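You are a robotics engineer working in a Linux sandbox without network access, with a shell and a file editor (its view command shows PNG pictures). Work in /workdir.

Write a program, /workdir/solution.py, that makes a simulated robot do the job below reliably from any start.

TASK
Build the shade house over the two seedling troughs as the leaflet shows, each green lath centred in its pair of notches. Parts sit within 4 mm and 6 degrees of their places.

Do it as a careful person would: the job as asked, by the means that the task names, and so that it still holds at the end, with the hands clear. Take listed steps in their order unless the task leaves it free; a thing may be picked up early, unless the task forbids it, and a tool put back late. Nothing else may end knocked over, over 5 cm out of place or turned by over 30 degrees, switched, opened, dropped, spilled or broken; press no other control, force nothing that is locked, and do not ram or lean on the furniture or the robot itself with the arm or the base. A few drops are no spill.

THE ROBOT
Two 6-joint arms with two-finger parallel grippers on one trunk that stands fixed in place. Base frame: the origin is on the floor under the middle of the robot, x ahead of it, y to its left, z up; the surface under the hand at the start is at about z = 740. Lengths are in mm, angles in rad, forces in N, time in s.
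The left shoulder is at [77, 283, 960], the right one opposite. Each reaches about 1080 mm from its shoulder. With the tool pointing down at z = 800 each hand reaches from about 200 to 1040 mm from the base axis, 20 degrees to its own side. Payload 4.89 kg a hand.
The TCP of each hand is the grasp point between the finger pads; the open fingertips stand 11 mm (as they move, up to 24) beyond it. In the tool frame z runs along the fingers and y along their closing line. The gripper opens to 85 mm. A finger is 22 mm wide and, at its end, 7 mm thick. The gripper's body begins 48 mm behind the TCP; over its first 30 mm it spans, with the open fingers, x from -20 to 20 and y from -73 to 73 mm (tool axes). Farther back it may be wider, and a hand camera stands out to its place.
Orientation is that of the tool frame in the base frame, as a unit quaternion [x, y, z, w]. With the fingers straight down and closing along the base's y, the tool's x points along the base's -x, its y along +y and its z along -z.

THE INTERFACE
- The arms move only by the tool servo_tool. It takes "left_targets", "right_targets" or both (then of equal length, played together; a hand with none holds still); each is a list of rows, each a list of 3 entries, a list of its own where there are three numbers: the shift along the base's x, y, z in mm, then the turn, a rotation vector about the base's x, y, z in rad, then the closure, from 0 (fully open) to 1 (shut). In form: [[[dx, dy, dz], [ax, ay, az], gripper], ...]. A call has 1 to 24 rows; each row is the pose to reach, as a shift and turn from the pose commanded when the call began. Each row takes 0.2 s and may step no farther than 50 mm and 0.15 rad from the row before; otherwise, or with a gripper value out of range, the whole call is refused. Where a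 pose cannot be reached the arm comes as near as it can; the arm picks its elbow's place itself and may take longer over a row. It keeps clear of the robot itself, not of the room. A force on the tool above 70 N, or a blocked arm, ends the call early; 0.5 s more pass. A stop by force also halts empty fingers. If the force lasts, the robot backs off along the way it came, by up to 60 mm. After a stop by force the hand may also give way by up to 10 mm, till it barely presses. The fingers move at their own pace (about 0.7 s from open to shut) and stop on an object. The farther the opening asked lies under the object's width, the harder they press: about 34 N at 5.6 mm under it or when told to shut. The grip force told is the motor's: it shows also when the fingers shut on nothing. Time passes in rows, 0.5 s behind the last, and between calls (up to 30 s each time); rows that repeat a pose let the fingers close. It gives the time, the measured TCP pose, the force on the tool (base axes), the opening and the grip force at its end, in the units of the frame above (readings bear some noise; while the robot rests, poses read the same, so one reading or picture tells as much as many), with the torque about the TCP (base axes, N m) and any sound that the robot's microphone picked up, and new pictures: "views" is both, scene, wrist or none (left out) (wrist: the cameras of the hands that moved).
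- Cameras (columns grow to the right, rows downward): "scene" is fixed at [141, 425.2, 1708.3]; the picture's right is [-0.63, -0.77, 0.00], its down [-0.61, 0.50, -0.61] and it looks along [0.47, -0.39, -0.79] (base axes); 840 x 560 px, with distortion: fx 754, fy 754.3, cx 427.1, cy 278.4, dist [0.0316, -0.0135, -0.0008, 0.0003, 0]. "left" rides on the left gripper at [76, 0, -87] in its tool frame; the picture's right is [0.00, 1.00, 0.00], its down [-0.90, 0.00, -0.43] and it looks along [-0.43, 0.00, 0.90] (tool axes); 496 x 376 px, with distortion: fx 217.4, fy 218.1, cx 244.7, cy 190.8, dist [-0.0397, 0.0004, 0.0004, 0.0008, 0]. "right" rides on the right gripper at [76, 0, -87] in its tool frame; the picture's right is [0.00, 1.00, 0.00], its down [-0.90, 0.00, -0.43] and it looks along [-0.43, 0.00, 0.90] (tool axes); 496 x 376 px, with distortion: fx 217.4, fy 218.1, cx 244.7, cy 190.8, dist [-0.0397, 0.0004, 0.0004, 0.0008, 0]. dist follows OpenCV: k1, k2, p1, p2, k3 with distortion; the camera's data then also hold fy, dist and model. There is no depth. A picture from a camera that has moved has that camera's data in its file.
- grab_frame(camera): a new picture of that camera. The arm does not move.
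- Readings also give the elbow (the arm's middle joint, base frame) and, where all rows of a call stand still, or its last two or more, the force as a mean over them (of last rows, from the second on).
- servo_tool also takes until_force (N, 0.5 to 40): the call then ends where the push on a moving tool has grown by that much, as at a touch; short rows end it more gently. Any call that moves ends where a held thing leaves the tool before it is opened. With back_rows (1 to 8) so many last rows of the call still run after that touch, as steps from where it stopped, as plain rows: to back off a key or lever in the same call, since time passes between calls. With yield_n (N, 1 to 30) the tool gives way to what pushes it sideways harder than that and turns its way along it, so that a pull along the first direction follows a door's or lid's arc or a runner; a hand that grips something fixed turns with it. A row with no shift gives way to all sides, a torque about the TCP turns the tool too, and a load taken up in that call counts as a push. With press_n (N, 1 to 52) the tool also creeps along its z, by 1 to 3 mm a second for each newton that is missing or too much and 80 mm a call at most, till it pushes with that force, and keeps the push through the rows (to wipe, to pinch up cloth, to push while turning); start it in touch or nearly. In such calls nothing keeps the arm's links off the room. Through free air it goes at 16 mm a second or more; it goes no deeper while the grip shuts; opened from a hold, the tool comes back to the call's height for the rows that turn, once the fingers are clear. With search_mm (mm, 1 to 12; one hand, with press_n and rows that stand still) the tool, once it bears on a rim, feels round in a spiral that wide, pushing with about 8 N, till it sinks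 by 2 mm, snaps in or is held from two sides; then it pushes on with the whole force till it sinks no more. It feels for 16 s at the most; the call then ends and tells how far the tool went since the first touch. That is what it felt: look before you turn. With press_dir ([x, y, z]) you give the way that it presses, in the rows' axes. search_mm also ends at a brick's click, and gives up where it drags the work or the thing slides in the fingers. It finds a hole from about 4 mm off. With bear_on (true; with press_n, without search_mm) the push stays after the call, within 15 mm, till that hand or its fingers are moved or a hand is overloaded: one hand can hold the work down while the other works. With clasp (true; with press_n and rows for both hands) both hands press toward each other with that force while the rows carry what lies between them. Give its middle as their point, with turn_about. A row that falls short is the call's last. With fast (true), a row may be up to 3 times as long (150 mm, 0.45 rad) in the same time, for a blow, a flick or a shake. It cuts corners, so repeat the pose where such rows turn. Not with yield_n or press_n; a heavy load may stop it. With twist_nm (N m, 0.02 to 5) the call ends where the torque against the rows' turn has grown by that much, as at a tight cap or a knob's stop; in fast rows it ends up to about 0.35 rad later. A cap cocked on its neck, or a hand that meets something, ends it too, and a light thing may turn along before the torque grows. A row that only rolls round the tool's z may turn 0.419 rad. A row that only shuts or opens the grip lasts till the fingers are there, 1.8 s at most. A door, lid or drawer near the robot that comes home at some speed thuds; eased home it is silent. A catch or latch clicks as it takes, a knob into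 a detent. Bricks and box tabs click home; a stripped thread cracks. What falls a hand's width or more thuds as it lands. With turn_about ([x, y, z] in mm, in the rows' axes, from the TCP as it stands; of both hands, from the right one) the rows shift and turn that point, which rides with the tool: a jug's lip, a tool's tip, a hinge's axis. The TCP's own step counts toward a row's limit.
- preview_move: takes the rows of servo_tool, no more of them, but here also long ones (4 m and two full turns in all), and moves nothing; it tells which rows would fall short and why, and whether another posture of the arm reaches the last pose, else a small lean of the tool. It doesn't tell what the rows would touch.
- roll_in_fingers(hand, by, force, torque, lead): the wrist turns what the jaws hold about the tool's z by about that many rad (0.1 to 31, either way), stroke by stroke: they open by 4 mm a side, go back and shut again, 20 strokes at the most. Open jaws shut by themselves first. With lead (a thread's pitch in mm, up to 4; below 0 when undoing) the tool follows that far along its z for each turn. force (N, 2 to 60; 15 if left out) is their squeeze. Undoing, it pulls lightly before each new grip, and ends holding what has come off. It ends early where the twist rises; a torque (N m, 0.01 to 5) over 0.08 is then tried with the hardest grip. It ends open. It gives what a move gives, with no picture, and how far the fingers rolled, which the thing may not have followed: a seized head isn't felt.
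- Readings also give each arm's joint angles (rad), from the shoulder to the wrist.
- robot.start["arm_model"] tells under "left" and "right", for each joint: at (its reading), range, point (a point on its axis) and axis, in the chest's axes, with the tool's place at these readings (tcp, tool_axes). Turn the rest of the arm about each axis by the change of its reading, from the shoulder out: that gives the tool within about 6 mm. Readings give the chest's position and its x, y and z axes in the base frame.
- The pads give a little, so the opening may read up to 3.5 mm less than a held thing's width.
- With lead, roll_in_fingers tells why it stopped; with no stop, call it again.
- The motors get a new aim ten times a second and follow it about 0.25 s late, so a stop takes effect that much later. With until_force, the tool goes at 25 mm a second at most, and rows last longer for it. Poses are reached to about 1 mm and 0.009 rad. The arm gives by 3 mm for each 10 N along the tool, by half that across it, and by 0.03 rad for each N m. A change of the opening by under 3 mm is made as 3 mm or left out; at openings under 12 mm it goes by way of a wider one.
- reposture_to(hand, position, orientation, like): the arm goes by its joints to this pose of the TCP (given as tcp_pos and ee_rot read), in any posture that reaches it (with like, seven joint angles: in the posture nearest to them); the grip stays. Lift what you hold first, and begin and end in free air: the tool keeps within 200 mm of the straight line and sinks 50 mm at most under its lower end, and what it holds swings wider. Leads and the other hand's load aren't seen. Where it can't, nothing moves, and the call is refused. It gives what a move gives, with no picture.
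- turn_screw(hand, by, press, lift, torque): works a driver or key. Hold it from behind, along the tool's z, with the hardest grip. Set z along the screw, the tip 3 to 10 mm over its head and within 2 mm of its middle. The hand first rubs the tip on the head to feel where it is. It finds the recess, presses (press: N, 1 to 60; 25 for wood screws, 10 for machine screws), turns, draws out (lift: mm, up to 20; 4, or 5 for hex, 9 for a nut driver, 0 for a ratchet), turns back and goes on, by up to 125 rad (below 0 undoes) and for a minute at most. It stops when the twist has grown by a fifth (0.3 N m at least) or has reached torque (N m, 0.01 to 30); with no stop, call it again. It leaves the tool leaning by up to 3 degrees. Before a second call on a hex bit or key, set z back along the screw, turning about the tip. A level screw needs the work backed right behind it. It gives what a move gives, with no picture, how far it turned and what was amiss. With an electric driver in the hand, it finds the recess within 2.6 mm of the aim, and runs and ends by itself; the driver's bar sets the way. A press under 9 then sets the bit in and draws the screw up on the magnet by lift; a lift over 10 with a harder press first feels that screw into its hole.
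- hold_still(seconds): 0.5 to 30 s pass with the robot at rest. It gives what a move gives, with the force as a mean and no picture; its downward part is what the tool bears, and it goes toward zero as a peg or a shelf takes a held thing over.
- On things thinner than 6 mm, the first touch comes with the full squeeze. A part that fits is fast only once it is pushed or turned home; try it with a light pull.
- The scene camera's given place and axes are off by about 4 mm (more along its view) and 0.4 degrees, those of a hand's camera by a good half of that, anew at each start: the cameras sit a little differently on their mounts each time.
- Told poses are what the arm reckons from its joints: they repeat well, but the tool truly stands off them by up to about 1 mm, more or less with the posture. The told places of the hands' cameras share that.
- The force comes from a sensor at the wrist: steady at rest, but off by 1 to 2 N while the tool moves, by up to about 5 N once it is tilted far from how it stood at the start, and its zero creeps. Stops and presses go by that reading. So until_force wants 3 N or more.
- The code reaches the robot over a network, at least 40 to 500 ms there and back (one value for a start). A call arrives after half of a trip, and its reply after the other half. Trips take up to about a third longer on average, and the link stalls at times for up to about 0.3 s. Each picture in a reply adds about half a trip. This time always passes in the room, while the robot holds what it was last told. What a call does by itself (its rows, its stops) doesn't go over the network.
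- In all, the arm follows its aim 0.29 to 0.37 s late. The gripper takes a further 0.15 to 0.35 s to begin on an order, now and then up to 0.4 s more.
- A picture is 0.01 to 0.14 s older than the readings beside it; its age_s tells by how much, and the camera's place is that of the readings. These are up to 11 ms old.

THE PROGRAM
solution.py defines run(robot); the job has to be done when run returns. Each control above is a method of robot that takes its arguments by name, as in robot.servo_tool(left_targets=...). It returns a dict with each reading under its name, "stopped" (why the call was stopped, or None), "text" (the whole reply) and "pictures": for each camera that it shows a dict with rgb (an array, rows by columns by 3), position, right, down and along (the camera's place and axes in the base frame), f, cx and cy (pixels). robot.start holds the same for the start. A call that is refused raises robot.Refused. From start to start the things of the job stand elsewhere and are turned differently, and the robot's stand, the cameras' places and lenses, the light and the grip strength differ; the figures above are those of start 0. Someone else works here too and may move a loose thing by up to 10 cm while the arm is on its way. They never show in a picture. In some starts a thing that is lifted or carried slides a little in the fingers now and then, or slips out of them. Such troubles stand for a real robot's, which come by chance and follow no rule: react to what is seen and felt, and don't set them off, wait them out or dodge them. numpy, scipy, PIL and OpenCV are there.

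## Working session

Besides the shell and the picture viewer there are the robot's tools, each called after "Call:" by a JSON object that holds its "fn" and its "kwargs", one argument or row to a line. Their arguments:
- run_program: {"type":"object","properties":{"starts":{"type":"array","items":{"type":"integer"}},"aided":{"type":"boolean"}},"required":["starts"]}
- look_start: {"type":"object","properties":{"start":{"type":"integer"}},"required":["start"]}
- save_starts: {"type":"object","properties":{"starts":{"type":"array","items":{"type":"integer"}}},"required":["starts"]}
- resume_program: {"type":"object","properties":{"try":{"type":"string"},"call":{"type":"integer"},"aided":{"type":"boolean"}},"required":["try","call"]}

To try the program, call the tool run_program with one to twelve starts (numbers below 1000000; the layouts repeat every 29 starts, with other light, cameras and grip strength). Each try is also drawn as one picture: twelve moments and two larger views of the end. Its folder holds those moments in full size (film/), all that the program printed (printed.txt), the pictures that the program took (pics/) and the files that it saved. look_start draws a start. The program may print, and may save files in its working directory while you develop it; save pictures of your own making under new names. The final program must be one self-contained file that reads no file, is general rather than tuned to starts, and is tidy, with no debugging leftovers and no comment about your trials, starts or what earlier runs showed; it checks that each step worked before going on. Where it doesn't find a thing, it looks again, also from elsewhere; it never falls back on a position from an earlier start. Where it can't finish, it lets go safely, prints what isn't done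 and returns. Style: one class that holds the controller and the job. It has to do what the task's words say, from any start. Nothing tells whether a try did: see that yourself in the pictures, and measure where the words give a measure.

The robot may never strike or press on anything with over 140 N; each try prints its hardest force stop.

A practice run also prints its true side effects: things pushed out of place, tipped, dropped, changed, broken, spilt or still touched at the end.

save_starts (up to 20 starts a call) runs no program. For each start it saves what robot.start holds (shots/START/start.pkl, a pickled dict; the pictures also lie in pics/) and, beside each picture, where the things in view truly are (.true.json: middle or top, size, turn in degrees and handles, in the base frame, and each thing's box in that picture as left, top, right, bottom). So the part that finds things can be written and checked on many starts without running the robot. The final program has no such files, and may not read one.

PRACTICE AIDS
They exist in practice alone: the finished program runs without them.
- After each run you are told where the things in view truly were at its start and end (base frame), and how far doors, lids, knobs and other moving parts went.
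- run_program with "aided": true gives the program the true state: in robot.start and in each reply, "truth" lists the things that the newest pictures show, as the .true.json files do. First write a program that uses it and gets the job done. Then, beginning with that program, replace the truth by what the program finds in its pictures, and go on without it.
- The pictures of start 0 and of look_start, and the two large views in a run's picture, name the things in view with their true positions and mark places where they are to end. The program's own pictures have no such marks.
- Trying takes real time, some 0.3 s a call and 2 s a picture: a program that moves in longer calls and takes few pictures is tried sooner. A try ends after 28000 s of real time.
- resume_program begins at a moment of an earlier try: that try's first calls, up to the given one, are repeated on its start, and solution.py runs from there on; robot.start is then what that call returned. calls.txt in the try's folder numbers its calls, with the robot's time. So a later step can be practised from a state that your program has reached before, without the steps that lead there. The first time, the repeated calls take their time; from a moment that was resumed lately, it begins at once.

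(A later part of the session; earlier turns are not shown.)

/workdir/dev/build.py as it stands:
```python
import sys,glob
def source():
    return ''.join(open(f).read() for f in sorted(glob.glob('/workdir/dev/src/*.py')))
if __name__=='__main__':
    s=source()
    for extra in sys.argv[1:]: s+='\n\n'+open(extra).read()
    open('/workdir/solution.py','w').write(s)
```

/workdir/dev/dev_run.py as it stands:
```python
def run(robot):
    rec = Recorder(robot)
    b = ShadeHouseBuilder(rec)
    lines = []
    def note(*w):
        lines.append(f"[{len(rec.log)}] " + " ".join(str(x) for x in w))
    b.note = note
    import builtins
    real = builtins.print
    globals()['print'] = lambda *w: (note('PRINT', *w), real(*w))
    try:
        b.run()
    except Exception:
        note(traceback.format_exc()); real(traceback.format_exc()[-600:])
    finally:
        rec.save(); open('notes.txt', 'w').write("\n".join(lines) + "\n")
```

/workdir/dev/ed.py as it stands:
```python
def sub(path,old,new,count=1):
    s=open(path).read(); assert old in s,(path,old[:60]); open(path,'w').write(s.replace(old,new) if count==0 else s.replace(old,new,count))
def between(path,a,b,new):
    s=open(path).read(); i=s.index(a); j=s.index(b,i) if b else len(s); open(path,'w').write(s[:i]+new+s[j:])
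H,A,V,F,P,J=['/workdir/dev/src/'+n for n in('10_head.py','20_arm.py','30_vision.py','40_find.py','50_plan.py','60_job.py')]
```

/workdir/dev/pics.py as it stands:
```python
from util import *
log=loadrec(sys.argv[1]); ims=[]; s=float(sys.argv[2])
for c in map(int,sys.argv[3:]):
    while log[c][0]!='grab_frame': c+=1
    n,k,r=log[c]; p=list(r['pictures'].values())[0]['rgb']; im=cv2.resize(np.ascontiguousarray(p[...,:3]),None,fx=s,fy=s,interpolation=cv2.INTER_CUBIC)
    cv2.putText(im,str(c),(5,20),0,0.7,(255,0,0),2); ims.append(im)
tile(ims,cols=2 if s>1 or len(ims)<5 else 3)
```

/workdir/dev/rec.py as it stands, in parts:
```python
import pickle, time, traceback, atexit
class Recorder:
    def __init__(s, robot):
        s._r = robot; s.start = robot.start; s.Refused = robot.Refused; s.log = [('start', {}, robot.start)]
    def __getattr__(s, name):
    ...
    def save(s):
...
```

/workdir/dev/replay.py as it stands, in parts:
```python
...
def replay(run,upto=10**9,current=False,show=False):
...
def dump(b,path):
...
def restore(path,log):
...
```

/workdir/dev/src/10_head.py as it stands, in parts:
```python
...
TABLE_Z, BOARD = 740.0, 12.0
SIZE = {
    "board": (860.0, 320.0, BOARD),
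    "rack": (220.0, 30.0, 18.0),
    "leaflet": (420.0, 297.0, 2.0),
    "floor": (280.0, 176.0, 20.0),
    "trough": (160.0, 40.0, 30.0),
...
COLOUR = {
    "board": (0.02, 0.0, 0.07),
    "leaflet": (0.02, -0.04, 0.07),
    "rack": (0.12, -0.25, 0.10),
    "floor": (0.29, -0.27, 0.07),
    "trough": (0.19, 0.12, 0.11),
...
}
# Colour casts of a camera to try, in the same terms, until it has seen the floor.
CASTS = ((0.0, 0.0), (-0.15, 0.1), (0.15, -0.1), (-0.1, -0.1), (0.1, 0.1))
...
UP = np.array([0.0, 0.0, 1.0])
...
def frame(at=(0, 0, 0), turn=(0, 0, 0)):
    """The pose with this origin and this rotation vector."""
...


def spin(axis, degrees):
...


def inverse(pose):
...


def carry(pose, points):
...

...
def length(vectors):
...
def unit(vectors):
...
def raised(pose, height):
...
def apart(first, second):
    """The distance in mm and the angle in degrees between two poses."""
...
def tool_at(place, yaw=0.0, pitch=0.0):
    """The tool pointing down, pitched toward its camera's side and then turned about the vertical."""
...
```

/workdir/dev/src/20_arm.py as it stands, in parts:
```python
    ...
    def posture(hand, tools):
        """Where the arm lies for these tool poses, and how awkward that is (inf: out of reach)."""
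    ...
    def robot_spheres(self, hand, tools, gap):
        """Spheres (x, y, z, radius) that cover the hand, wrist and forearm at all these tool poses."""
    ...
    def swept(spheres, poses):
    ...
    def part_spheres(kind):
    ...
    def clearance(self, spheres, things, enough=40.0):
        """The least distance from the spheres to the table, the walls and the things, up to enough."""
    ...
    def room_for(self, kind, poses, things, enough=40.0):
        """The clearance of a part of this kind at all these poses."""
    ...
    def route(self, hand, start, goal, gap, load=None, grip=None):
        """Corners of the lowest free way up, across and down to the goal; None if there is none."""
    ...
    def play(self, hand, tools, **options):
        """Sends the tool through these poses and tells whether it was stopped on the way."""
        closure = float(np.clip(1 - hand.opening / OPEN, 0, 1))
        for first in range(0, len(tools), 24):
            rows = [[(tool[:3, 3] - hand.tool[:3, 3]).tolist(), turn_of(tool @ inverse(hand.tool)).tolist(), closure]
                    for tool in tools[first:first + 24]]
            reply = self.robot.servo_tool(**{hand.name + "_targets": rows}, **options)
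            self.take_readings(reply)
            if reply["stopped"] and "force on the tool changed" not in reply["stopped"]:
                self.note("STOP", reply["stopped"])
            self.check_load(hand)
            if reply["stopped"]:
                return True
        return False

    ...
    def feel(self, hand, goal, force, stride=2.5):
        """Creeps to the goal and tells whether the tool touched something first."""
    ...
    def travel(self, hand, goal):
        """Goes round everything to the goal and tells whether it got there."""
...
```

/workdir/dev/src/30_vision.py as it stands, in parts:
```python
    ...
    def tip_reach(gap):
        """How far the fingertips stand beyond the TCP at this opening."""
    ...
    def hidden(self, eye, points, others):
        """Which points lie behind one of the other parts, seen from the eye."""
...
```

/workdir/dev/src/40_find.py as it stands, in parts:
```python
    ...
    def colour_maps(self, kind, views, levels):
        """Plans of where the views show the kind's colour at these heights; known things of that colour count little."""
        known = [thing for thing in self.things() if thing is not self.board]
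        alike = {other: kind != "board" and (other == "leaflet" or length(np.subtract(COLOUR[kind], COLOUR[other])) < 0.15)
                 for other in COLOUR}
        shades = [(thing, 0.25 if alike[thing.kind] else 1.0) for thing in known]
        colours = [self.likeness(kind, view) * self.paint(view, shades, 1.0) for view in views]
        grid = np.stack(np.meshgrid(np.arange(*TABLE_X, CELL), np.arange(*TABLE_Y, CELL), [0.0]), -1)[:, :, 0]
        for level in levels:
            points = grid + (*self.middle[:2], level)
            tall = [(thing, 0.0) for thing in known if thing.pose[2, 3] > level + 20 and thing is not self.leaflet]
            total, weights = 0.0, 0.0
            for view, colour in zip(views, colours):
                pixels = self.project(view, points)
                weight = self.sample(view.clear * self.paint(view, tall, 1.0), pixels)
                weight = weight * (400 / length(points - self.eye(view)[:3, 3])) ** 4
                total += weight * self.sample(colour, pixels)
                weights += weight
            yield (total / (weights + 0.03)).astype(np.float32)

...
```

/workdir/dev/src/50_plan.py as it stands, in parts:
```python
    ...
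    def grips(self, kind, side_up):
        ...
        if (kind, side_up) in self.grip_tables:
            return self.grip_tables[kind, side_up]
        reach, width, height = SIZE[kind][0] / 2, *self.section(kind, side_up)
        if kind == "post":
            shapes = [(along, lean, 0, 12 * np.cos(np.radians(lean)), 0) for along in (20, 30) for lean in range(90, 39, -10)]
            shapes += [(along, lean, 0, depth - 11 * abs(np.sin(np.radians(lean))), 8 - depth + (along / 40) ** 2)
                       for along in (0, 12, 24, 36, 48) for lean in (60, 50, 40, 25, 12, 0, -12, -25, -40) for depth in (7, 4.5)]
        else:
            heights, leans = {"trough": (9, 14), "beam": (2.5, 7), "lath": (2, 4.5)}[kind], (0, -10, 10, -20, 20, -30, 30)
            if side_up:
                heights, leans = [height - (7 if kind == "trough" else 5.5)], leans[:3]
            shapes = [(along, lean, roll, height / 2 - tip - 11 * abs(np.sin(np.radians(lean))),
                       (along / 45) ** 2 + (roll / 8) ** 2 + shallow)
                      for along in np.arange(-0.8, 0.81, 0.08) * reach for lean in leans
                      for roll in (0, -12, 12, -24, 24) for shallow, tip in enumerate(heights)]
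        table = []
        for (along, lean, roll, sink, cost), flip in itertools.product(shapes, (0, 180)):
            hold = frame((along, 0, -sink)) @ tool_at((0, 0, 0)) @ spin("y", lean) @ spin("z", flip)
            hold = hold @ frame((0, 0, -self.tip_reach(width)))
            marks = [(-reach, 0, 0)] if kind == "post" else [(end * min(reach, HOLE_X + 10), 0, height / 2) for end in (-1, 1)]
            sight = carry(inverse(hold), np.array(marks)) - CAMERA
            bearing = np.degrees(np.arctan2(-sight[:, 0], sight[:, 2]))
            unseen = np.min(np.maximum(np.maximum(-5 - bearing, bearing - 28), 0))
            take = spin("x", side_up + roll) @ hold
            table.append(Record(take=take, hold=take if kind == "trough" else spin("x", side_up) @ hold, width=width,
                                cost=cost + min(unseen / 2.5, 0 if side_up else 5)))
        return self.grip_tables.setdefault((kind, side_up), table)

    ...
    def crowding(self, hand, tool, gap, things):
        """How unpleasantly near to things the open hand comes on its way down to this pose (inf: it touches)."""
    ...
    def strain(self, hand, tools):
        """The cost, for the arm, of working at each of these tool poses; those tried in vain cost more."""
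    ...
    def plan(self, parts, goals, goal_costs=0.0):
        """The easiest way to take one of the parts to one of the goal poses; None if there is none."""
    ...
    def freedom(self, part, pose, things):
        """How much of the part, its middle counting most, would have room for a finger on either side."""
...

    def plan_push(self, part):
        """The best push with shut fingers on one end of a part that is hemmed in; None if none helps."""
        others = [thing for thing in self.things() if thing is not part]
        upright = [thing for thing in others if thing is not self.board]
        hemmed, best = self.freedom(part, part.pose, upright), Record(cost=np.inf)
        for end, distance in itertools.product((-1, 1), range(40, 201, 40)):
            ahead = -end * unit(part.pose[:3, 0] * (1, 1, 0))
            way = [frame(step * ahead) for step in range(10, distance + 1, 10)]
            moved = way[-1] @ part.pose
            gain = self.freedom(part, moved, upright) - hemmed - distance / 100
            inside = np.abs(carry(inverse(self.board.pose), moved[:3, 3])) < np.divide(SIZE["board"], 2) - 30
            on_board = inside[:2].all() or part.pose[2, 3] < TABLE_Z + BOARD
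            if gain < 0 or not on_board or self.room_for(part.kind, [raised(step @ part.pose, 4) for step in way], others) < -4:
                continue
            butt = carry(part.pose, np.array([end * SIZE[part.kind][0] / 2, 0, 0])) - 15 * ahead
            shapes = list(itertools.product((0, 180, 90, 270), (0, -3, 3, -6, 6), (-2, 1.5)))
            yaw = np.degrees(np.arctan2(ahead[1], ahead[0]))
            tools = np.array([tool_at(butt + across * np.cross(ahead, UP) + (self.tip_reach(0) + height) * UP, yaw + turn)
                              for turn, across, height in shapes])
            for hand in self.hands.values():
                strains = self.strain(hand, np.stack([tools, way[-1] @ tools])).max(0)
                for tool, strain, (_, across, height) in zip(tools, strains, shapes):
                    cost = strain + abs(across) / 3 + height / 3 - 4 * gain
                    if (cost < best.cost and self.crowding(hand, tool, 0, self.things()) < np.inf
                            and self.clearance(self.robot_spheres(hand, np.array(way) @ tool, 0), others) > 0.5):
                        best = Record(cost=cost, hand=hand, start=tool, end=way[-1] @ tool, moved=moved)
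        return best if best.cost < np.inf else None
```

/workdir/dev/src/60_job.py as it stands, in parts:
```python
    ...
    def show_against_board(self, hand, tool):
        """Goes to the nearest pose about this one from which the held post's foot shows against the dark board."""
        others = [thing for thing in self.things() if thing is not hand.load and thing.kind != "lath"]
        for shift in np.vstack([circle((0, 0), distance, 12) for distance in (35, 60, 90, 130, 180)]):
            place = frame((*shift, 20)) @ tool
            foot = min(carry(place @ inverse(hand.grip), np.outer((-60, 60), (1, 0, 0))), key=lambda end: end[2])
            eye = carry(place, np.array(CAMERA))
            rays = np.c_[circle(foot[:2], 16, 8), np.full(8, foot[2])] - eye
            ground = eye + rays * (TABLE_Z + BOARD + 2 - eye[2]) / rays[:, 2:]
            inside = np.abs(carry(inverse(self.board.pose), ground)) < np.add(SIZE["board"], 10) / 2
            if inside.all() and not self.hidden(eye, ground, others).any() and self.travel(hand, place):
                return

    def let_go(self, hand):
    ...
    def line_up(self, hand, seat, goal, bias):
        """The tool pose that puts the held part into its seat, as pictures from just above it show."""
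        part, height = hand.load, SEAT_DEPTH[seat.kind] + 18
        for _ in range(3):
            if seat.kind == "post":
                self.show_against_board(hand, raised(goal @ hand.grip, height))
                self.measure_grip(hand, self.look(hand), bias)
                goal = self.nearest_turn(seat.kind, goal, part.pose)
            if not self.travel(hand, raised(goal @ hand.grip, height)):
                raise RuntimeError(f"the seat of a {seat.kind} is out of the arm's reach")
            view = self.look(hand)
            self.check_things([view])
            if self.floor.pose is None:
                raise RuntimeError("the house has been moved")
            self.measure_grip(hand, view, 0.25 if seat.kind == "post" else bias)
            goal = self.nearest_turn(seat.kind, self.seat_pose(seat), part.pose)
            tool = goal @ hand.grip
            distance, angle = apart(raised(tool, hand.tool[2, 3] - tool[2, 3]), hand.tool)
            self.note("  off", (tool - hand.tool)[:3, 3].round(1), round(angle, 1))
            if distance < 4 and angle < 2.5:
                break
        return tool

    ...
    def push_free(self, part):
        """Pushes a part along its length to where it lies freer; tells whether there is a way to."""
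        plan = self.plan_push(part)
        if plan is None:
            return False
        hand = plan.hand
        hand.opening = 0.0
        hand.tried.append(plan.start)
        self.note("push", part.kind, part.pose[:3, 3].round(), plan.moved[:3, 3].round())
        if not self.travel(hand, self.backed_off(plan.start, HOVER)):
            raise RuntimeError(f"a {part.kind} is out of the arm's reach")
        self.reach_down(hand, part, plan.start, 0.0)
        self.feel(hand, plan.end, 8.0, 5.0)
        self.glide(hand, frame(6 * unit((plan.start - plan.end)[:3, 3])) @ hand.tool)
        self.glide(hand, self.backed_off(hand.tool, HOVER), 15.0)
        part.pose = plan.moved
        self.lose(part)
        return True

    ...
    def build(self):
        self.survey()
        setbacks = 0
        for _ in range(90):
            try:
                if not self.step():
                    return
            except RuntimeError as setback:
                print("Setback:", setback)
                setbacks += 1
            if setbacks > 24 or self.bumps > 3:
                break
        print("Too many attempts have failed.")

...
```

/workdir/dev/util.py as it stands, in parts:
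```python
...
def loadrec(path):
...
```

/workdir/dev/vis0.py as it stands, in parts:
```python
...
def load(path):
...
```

View /workdir/v/a.png

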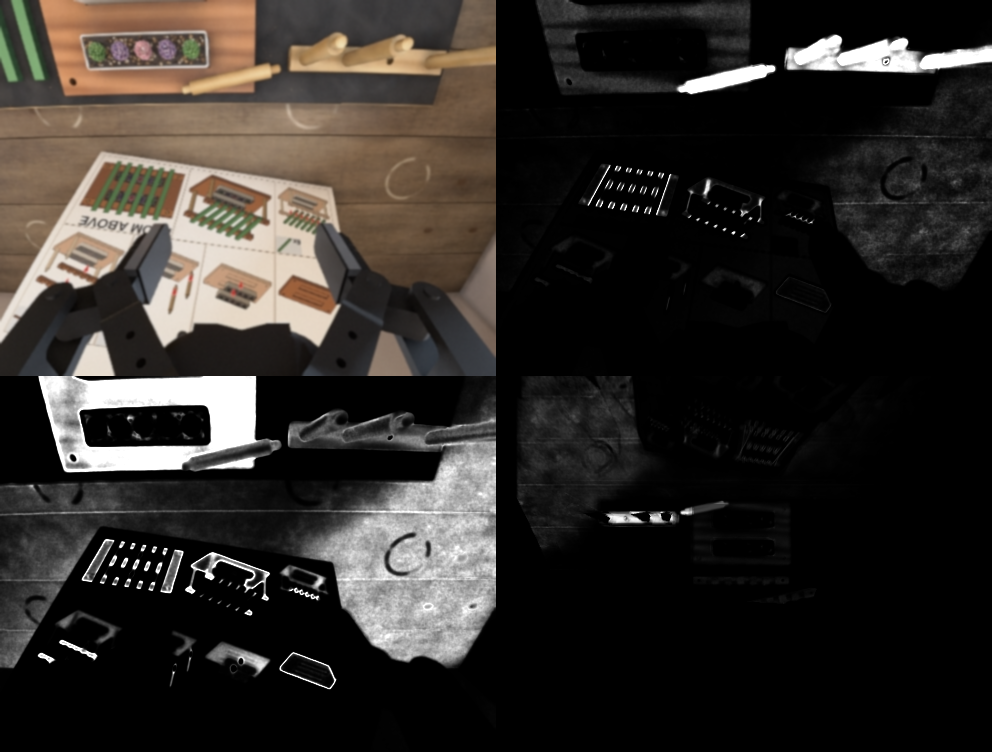

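```bash
cd /workdir/dev && python - <<'EOF'
from ed import *
sub(H,'''# Colour casts of a camera''','''LOOKALIKE = {"post": "rack", "beam": "floor", "floor": "beam", "leaflet": "trough"}
# Colour casts of a camera''')
sub(F,'''        alike = {other: kind != "board" and (other == "leaflet" or length(np.subtract(COLOUR[kind], COLOUR[other])) < 0.15)
                 for other in COLOUR}
        shades = [(thing, 0.25 if alike[thing.kind] else 1.0) for thing in known]
''','''        alike = () if kind == "board" else (kind, LOOKALIKE.get(kind), "leaflet")
        shades = [(thing, 0.25 if thing.kind in alike else 1.0) for thing in known]
''')
sub(P,'''            heights, leans = {"trough": (9, 14), "beam": (2.5, 7), "lath": (2, 4.5)}[kind], (0, -10, 10, -20, 20, -30, 30)
            if side_up:
                heights, leans = [height - (7 if kind == "trough" else 5.5)], leans[:3]
''','''            heights = {"trough": (9, 14), "beam": (2.5, 7), "lath": (2, 4.5)}[kind]
            leans, rolls = (0, -10, 10, -20, 20, -30, 30), (0, -12, 12, -24, 24)
            if side_up:
                heights, leans = [height - (10 if kind == "trough" else 5.5)], leans[:3]
            if side_up % 180 and kind == "trough":
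                rolls = np.sign(side_up) * np.array([12, 20])
''')
sub(P,"for roll in (0, -12, 12, -24, 24) for shallow","for roll in rolls for shallow")
sub(P,'''hold=take if kind == "trough" else spin("x", side_up) @ hold''','''hold=take if by_rim else spin("x", side_up) @ hold''')
sub(P,'''        table = []
''','''        table, by_rim = [], kind == "trough" and side_up % 180 == 0
''')
EOF
cat > t27.py <<'EOF'
from replay import *
for a in (312,351):
    b,log=replay('../runs/015_start163',a); dump(b,'/tmp/s%d.pkl'%a)
    h=b.hands['left']; goal=h.tried[-1]; np.save('/tmp/g%d.npy'%a,goal)
    print('start',h.tool[:3,3].round(),h.tool[:3,2].round(2),h.tool[:3,0].round(2),'goal',goal[:3,3].round(),goal[:3,2].round(2),goal[:3,0].round(2))
    for z in (900,1000):
        T=b.between(h,raised(h.tool,z-h.tool[2,3]),raised(goal,z-goal[2,3]),45.); P=b.posture(h,T)
        print(len(T),P.effort[::3].round(1)); print(P.yaw[::3].round(1))
EOF
python t27.py; python t25.py 015_start163:105:117:post | cut -c1-200
```

```text
start [599. 144. 809.] [-0.64 -0.   -0.76] [-0.76 -0.    0.64] goal [682.  75. 841.] [ 0.74 -0.2  -0.64] [-0.62  0.17 -0.77]
17 [0. 0. 0. 0. 0. 0.]
[-0.1 -0.1 -0.1 -0.1 -0.2 -0.3]
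17 [0. 0. 0. 0. 0. 0.]
[-0.1 -0.1 -0.1 -0.1 -0.2 -0.3]
start [456.  40. 808.] [ 0.01 -0.77 -0.64] [ 0.01 -0.64  0.77] goal [683.  70. 845.] [ 0.64  0.   -0.77] [-0.77 -0.   -0.64]
25 [0.3 0.3 0.2 0.2 0.1 0.1 0.1 0.  0. ]
[ 1.6  1.4  1.2  1.   0.8  0.6  0.4  0.2 -0.1]
25 [0.3 0.3 0.2 0.2 0.1 0.1 0.1 0.  0. ]
[ 1.6  1.4  1.2  1.   0.8  0.6  0.4  0.2 -0.1]
015_start163 post 4 truth {(701.0, 55.0, 781.0): (-168.0, 90)} 17s
    [702.3  55.3 778.9] [-0.2   0.98 -0.  ] [0. 0. 1.]
    [702.3  55.3 778.9] [-0.2   0.98 -0.  ] [0. 0. 1.]
    [702.3  55.3 778.9] [-0.2   0.98 -0.  ] [0. 0. 1.]
    [702.3  55.3 779. ] [-0.2   0.98 -0.  ] [0. 0. 1.]
    [(np.float64(0.92), 80, 1.0), (np.float64(0.92), 65, 1.0), (np.float64(0.9), 65, 1.0), (np.float64(0.89), 55, 1.0), (np.float64(0.84), 171, np.float32(0.87)), (np.float64(0.84), 51, 1.0), (np.floa
```

```bash
cd /workdir/dev && cat > t27.py <<'EOF'
from replay import *
log=loadrec('../runs/015_start163')
for a in (312,351):
    b=restore('/tmp/s%d.pkl'%a,log); h=b.hands['left']; goal=raised(np.load('/tmp/g%d.npy'%a),32)
    things=[t for t in b.things() if t is not h.load]
    def room(T,th=things): return b.clearance(np.vstack([b.robot_spheres(h,T,h.gap),b.swept(b.part_spheres('post'),np.array(T)@inverse(h.grip))]),th,40)
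    for nm,p in(('start',h.tool),('goal',goal)):
        print(nm,[(z,round(room([raised(p,z)])),round(b.posture(h,raised(p,z)).effort[0],1)) for z in range(0,300,45)])
    for z in (900,960,1020,1080,1140):
        T=b.between(h,raised(h.tool,z-h.tool[2,3]),raised(goal,z-goal[2,3]),15.); print(z,round(room(T)),[(t.kind,round(room(T,[t]))) for t in things if room(T,[t])<15],round(room(T,[])))
    r=b.route(h,h.tool,goal,h.gap,h.load,h.grip); print(r and [c[:3,3].round() for c in r])
print(b.leaflet.pose.round(2))
EOF
python t27.py | sed 's/np.float64//g'
```

```text
start [(0, 13, (0.0)), (45, 20, (0.0)), (90, 40, (0.0)), (135, 40, (0.0)), (180, 40, (0.0)), (225, 40, (0.0)), (270, 40, (0.2))]
goal [(0, 18, (0.0)), (45, 40, (0.0)), (90, 40, (0.0)), (135, 40, (0.0)), (180, 40, (0.0)), (225, 40, (0.0)), (270, 40, (0.0))]
900 40 [] 40
960 40 [] 40
1020 40 [] 40
1080 40 [] 40
1140 40 [] 40
[array([599., 144., 869.]), array([682.,  75., 873.]), array([682.,  75., 873.])]
start [(0, 22, (0.3)), (45, 40, (0.3)), (90, 40, (0.3)), (135, 40, (0.3)), (180, 40, (0.3)), (225, 40, (0.3)), (270, 40, (0.3))]
goal [(0, 18, (0.0)), (45, 40, (0.0)), (90, 40, (0.0)), (135, 40, (0.0)), (180, 40, (0.0)), (225, 40, (0.0)), (270, 40, (0.0))]
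900 21 [] 40
960 40 [] 40
1020 40 [] 40
1080 40 [] 40
1140 40 [] 40
[array([456.,  40., 898.]), array([683.,  70., 907.]), array([683.,  70., 877.])]
[[ -0.16   0.49  -0.85 919.25]
 [ -0.99  -0.09   0.14  17.35]
 [ -0.     0.87   0.5  871.96]
 [  0.     0.     0.     1.  ]]
```

```bash
cd /workdir/dev && python - <<'EOF'
from ed import *
sub(J,'''        """Goes to the nearest pose about this one from which the held post's foot shows against the dark board."""''','''        """Goes to a pose near this one from which the held post's foot shows against the dark board, if there is one."""''')
sub(J,"for distance in (35, 60, 90, 130, 180)]):","for distance in (35, 60, 90, 130, 180, 240, 300)]):")
sub(J,'''            if inside.all() and not self.hidden(eye, ground, others).any() and self.travel(hand, place):
                return
''','''            if (inside.all() and not self.hidden(eye, ground, others).any() and self.posture(hand, place).effort[0] < 5
                    and self.travel(hand, place)):
                return True
        return False
''')
sub(J,'''            if seat.kind == "post":
                self.show_against_board(hand, raised(goal @ hand.grip, height))
                self.measure_grip''','''            if seat.kind == "post" and self.show_against_board(hand, raised(goal @ hand.grip, height)):
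                self.measure_grip''')
sub(A,'''        for first in range(0, len(tools), 24):
            rows =''','''        for first in range(0, len(tools), 24):
            distance, angle = apart(hand.tool, tools[first])
            if distance > 49 or angle > 8.4:
                break
            rows =''')
sub(J,"            except RuntimeError as setback:","            except (RuntimeError, self.robot.Refused) as setback:")
EOF
cat > t28.py <<'EOF'
from replay import *
b,log=replay('../runs/015_start152',402); dump(b,'/tmp/s152.pkl')
print(b.leaflet.pose.round(2)); print([p.pose.round(2) for p in b.things('post') if p.seat is None])
EOF
python t28.py; python pics.py ../runs/015_start152 1.3 180 186
```

```text
[[  0.27   0.48  -0.84 986.85]
 [ -0.96   0.14  -0.23 -65.01]
 [  0.     0.87   0.49 873.8 ]
 [  0.     0.     0.     1.  ]]
[]
```

View /workdir/v/a.png

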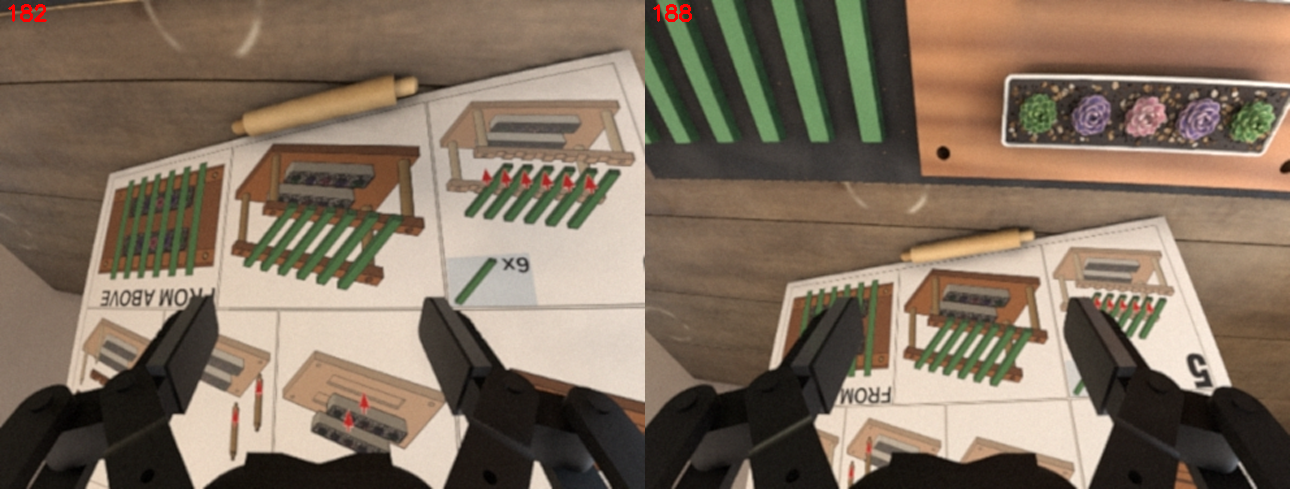

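```bash
cd /workdir/dev && python - <<'EOF'
from ed import *
sub(P,"range(40, 201, 40)","range(40, 321, 40)")
sub(P,"hemmed - distance / 100","hemmed - distance / 150")
EOF
cat > t28.py <<'EOF'
from replay import *
b,log=replay('../runs/015_start152',195); dump(b,'/tmp/s152.pkl'); b=restore('/tmp/s152.pkl',log)
p=[p for p in b.things('post') if p.pose[2,3]<770][0]; t=time.time()
r=b.plan_push(p); print(time.time()-t, r and (r.cost,r.hand.name,r.start.round(2),r.moved[:3,3]))
EOF
python t28.py; sed -n 190,197p ../runs/015_start152/calls.txt | cut -c1-100; cd ..; python dev/build.py dev/rec.py dev/dev_run.py
```

```text
0.0594325065612793 None
190 387.0 s servo_tool
191 387.3 s grab_frame
192 403.3 s servo_tool
193 404.6 s servo_tool
194 405.7 s servo_tool
195 405.9 s grab_frame
196 409.9 s servo_tool
197 411.9 s servo_tool
```

```bash
cd /workdir/dev && cat > t28.py <<'EOF'
from replay import *
log=loadrec('../runs/015_start152'); b=restore('/tmp/s152.pkl',log)
part=[p for p in b.things('post') if p.pose[2,3]<770][0]; print(part.pose.round(2))
others=[t for t in b.things() if t is not part]; up=[t for t in others if t is not b.board]
print(b.freedom(part,part.pose,up))
for end in(-1,1):
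    ahead=-end*unit(part.pose[:3,0]*(1,1,0))
    print([(d,round(b.freedom(part,frame(d*ahead)@part.pose,up),1),round(b.room_for('post',[raised(frame(d*ahead)@part.pose,4)],others),1)) for d in range(40,321,40)])
EOF
python t28.py | sed 's/np.float64//g'
```

```text
[[ -0.26  -0.96   0.   898.55]
 [  0.96  -0.26   0.   -61.27]
 [  0.     0.     1.   749.81]
 [  0.     0.     0.     1.  ]]
0.0
[(40, (0.0), (3.2)), (80, (0.0), (2.9)), (120, (0.0), (2.7)), (160, (0.6), (-2.1)), (200, (1.8), (-5.6)), (240, (1.6), (-5.6)), (280, (2.8), (-5.6)), (320, (2.8), (-5.6))]
[(40, (0.0), (3.6)), (80, (0.0), (3.9)), (120, (0.0), (4.1)), (160, (0.0), (4.3)), (200, (0.2), (4.6)), (240, (2.0), (4.8)), (280, (4.4), (4.8)), (320, (5.0), (4.8))]
```

```bash
cd /workdir/dev && python - <<'EOF'
from ed import *
between(P,'    def plan_push(',None,'''    def pushes(self, part, others):
        """The end that is pushed, the shifts on the way and the gain of each push that leaves the part freer."""
        standing = [thing for thing in others if thing is not self.board]
        hemmed = self.freedom(part, part.pose, standing)
        for end in (-1, 1):
            ahead, way = -end * unit(part.pose[:3, 0] * (1, 1, 0)), []
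            for distance in range(10, 321, 10):
                way = way + [frame(distance * ahead)]
                moved = way[-1] @ part.pose
                on_board = np.all(np.abs(carry(inverse(self.board.pose), moved[:3, 3]))[:2] < np.divide(SIZE["board"], 2)[:2] - 30)
                if self.room_for(part.kind, [raised(moved, 4)], others) < -4 or (moved[2, 3] > TABLE_Z + BOARD and not on_board):
                    break
                gain = self.freedom(part, moved, standing) - hemmed - distance / 150
                if gain > 0 and distance % 40 == 0:
                    yield carry(part.pose, np.array([end * SIZE[part.kind][0] / 2, 0, 0])), np.array(way), gain

    def plan_push(self, part):
        """The best push with shut fingers on one end of a part that is hemmed in; None if none helps."""
        others, best = [thing for thing in self.things() if thing is not part], Record(cost=np.inf)
        shapes = list(itertools.product((0, -3, 3, -6, 6), (-2, 1.5), (0, -15, 15, -30, 30), (0, 90, 180, 270)))
        for (end, way, gain), hand in itertools.product(self.pushes(part, others), self.hands.values()):
            behind = frame(end, np.arctan2(way[0, 1, 3], way[0, 0, 3]) * UP) @ frame((-15, 0, 0))
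            tools = np.array([behind @ frame((0, across, height)) @ spin("x", lean) @ tool_at(self.tip_reach(0) * UP, yaw)
                              for across, height, lean, yaw in shapes])
            costs = self.strain(hand, np.stack([tools, way[-1] @ tools])).max(0) + np.abs(shapes)[:, :2].sum(1) / 3 - 4 * gain
            for index in np.argsort(costs):
                if costs[index] >= best.cost:
                    break
                if (self.crowding(hand, tools[index], 0, self.things()) < np.inf
                        and self.clearance(self.robot_spheres(hand, way @ tools[index], 0), others, 1.0) > 0.5):
                    best = Record(cost=costs[index], hand=hand, start=tools[index], shift=way[-1])
        return best if best.cost < np.inf else None

''')
sub(J,"plan.moved[:3, 3].round())","plan.shift[:3, 3].round())")
sub(J,"self.feel(hand, plan.end, 8.0, 5.0)","self.feel(hand, plan.shift @ plan.start, 8.0, 5.0)")
sub(J,"frame(6 * unit((plan.start - plan.end)[:3, 3])) @ hand.tool","frame(-6 * unit(plan.shift[:3, 3])) @ hand.tool")
sub(J,"part.pose = plan.moved\n","part.pose = plan.shift @ part.pose\n")
EOF
cat > t28.py <<'EOF'
from replay import *
log=loadrec('../runs/015_start152'); b=restore('/tmp/s152.pkl',log)
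p=[p for p in b.things('post') if p.pose[2,3]<770][0]; t=time.time()
r=b.plan_push(p); print(time.time()-t, r and (r.cost,r.hand.name,r.start.round(2),r.shift[:3,3]))
EOF
python t28.py
```

```text
0.22465825080871582 (np.float64(-9.94011889414455), 'right', array([[ -0.93,  -0.26,   0.25, 870.39],
       [ -0.25,   0.96,   0.07,  18.12],
       [ -0.26,   0.  ,  -0.97, 774.61],
       [  0.  ,   0.  ,   0.  ,   1.  ]]), array([  84.35, -308.68,   -0.  ]))
```

```bash
cd /workdir && python - <<'EOF'
s=open('dev/rec.py').read()
if 'ARM0' not in s:
    import pickle
    st=pickle.load(open('runs/015_start152/rec.pkl','rb'))[0][2]
    print({k:st['arm_model'][k]['point'][0] for k in('left','right')}, st['chest position'])
EOF
python dev/build.py dev/rec.py dev/dev_run.py
```

```text
{'left': [60.0, 420.0, 0.0], 'right': [60.0, -420.0, 0.0]} [0.1, 0.0, 960.0]
```

Call:
{"fn": "resume_program", "kwargs": {
  "try": "015_start152",
  "call": 191,
  "aided": true
}}

```text
start 152: the program ran to its end; ended at 1733 s after 732 calls; force stops 0; side effects: none; picture: runs/016_start152/film.png
truly, at the start (base frame, mm): seedling trough middle [542.0, 397.0, 772.0], turned -100.0 degrees; seedling trough middle [691.0, 316.0, 772.0], turned -102.0 degrees; round post middle [775.0, 438.0, 825.0], turned -90.0 degrees; round post middle [775.0, 378.0, 825.0], turned -90.0 degrees; round post middle [775.0, 318.0, 825.0], turned -90.0 degrees; round post middle [775.0, 258.0, 825.0], turned -90.0 degrees; notched beam middle [599.0, 48.0, 761.0], turned -90.0 degrees; notched beam middle [529.0, 134.0, 761.0], turned 79.0 degrees; green lath middle [695.0, -132.0, 757.0], turned -90.0 degrees; green lath middle [695.0, -176.0, 757.0], turned -90.0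 degrees; green lath middle [695.0, -220.0, 757.0], turned -90.0 degrees; green lath middle [695.0, -264.0, 757.0], turned -90.0 degrees; green lath middle [695.0, -308.0, 757.0], turned -90.0 degrees; green lath middle [695.0, -352.0, 757.0], turned -90.0 degrees; black potting board middle [675.0, 48.0, 755.0], turned -90.0 degrees; shade house floor middle [730.0, 48.0, 762.0], turned -90.0 degrees
truly, at the end (base frame, mm): seedling trough middle [768.0, 48.0, 786.0], turned 90.0 degrees; seedling trough middle [692.0, 48.0, 786.0], turned 90.0 degrees; round post middle [800.0, 170.0, 827.0], turned -120.0 degrees; round post middle [660.0, -74.0, 827.0], turned -120.0 degrees; round post middle [899.0, -61.0, 749.0], turned 15.0 degrees; round post middle [800.0, -74.0, 827.0], turned -9.0 degrees; notched beam middle [599.0, 48.0, 761.0], turned -90.0 degrees; notched beam middle [529.0, 134.0, 761.0], turned 79.0 degrees; green lath middle [695.0, -132.0, 757.0], turned -90.0 degrees; green lath middle [695.0, -176.0, 757.0], turned -90.0 degrees; green lath middle [695.0, -220.0, 757.0], turned -90.0 degrees; green lath middle [695.0, -264.0, 757.0], turned -90.0 degrees; green lath middle [695.0, -308.0, 757.0], turned -90.0 degrees; green lath middle [695.0, -352.0, 757.0], turned -90.0 degrees
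Setback: a post slipped out of the fingers
Setback: something has been moved
Setback: the fingers met something beside a post
Setback: the fingers met something beside a post
A post is not to be found.
Not done: 1 x post, 2 x beam, 6 x lath
```

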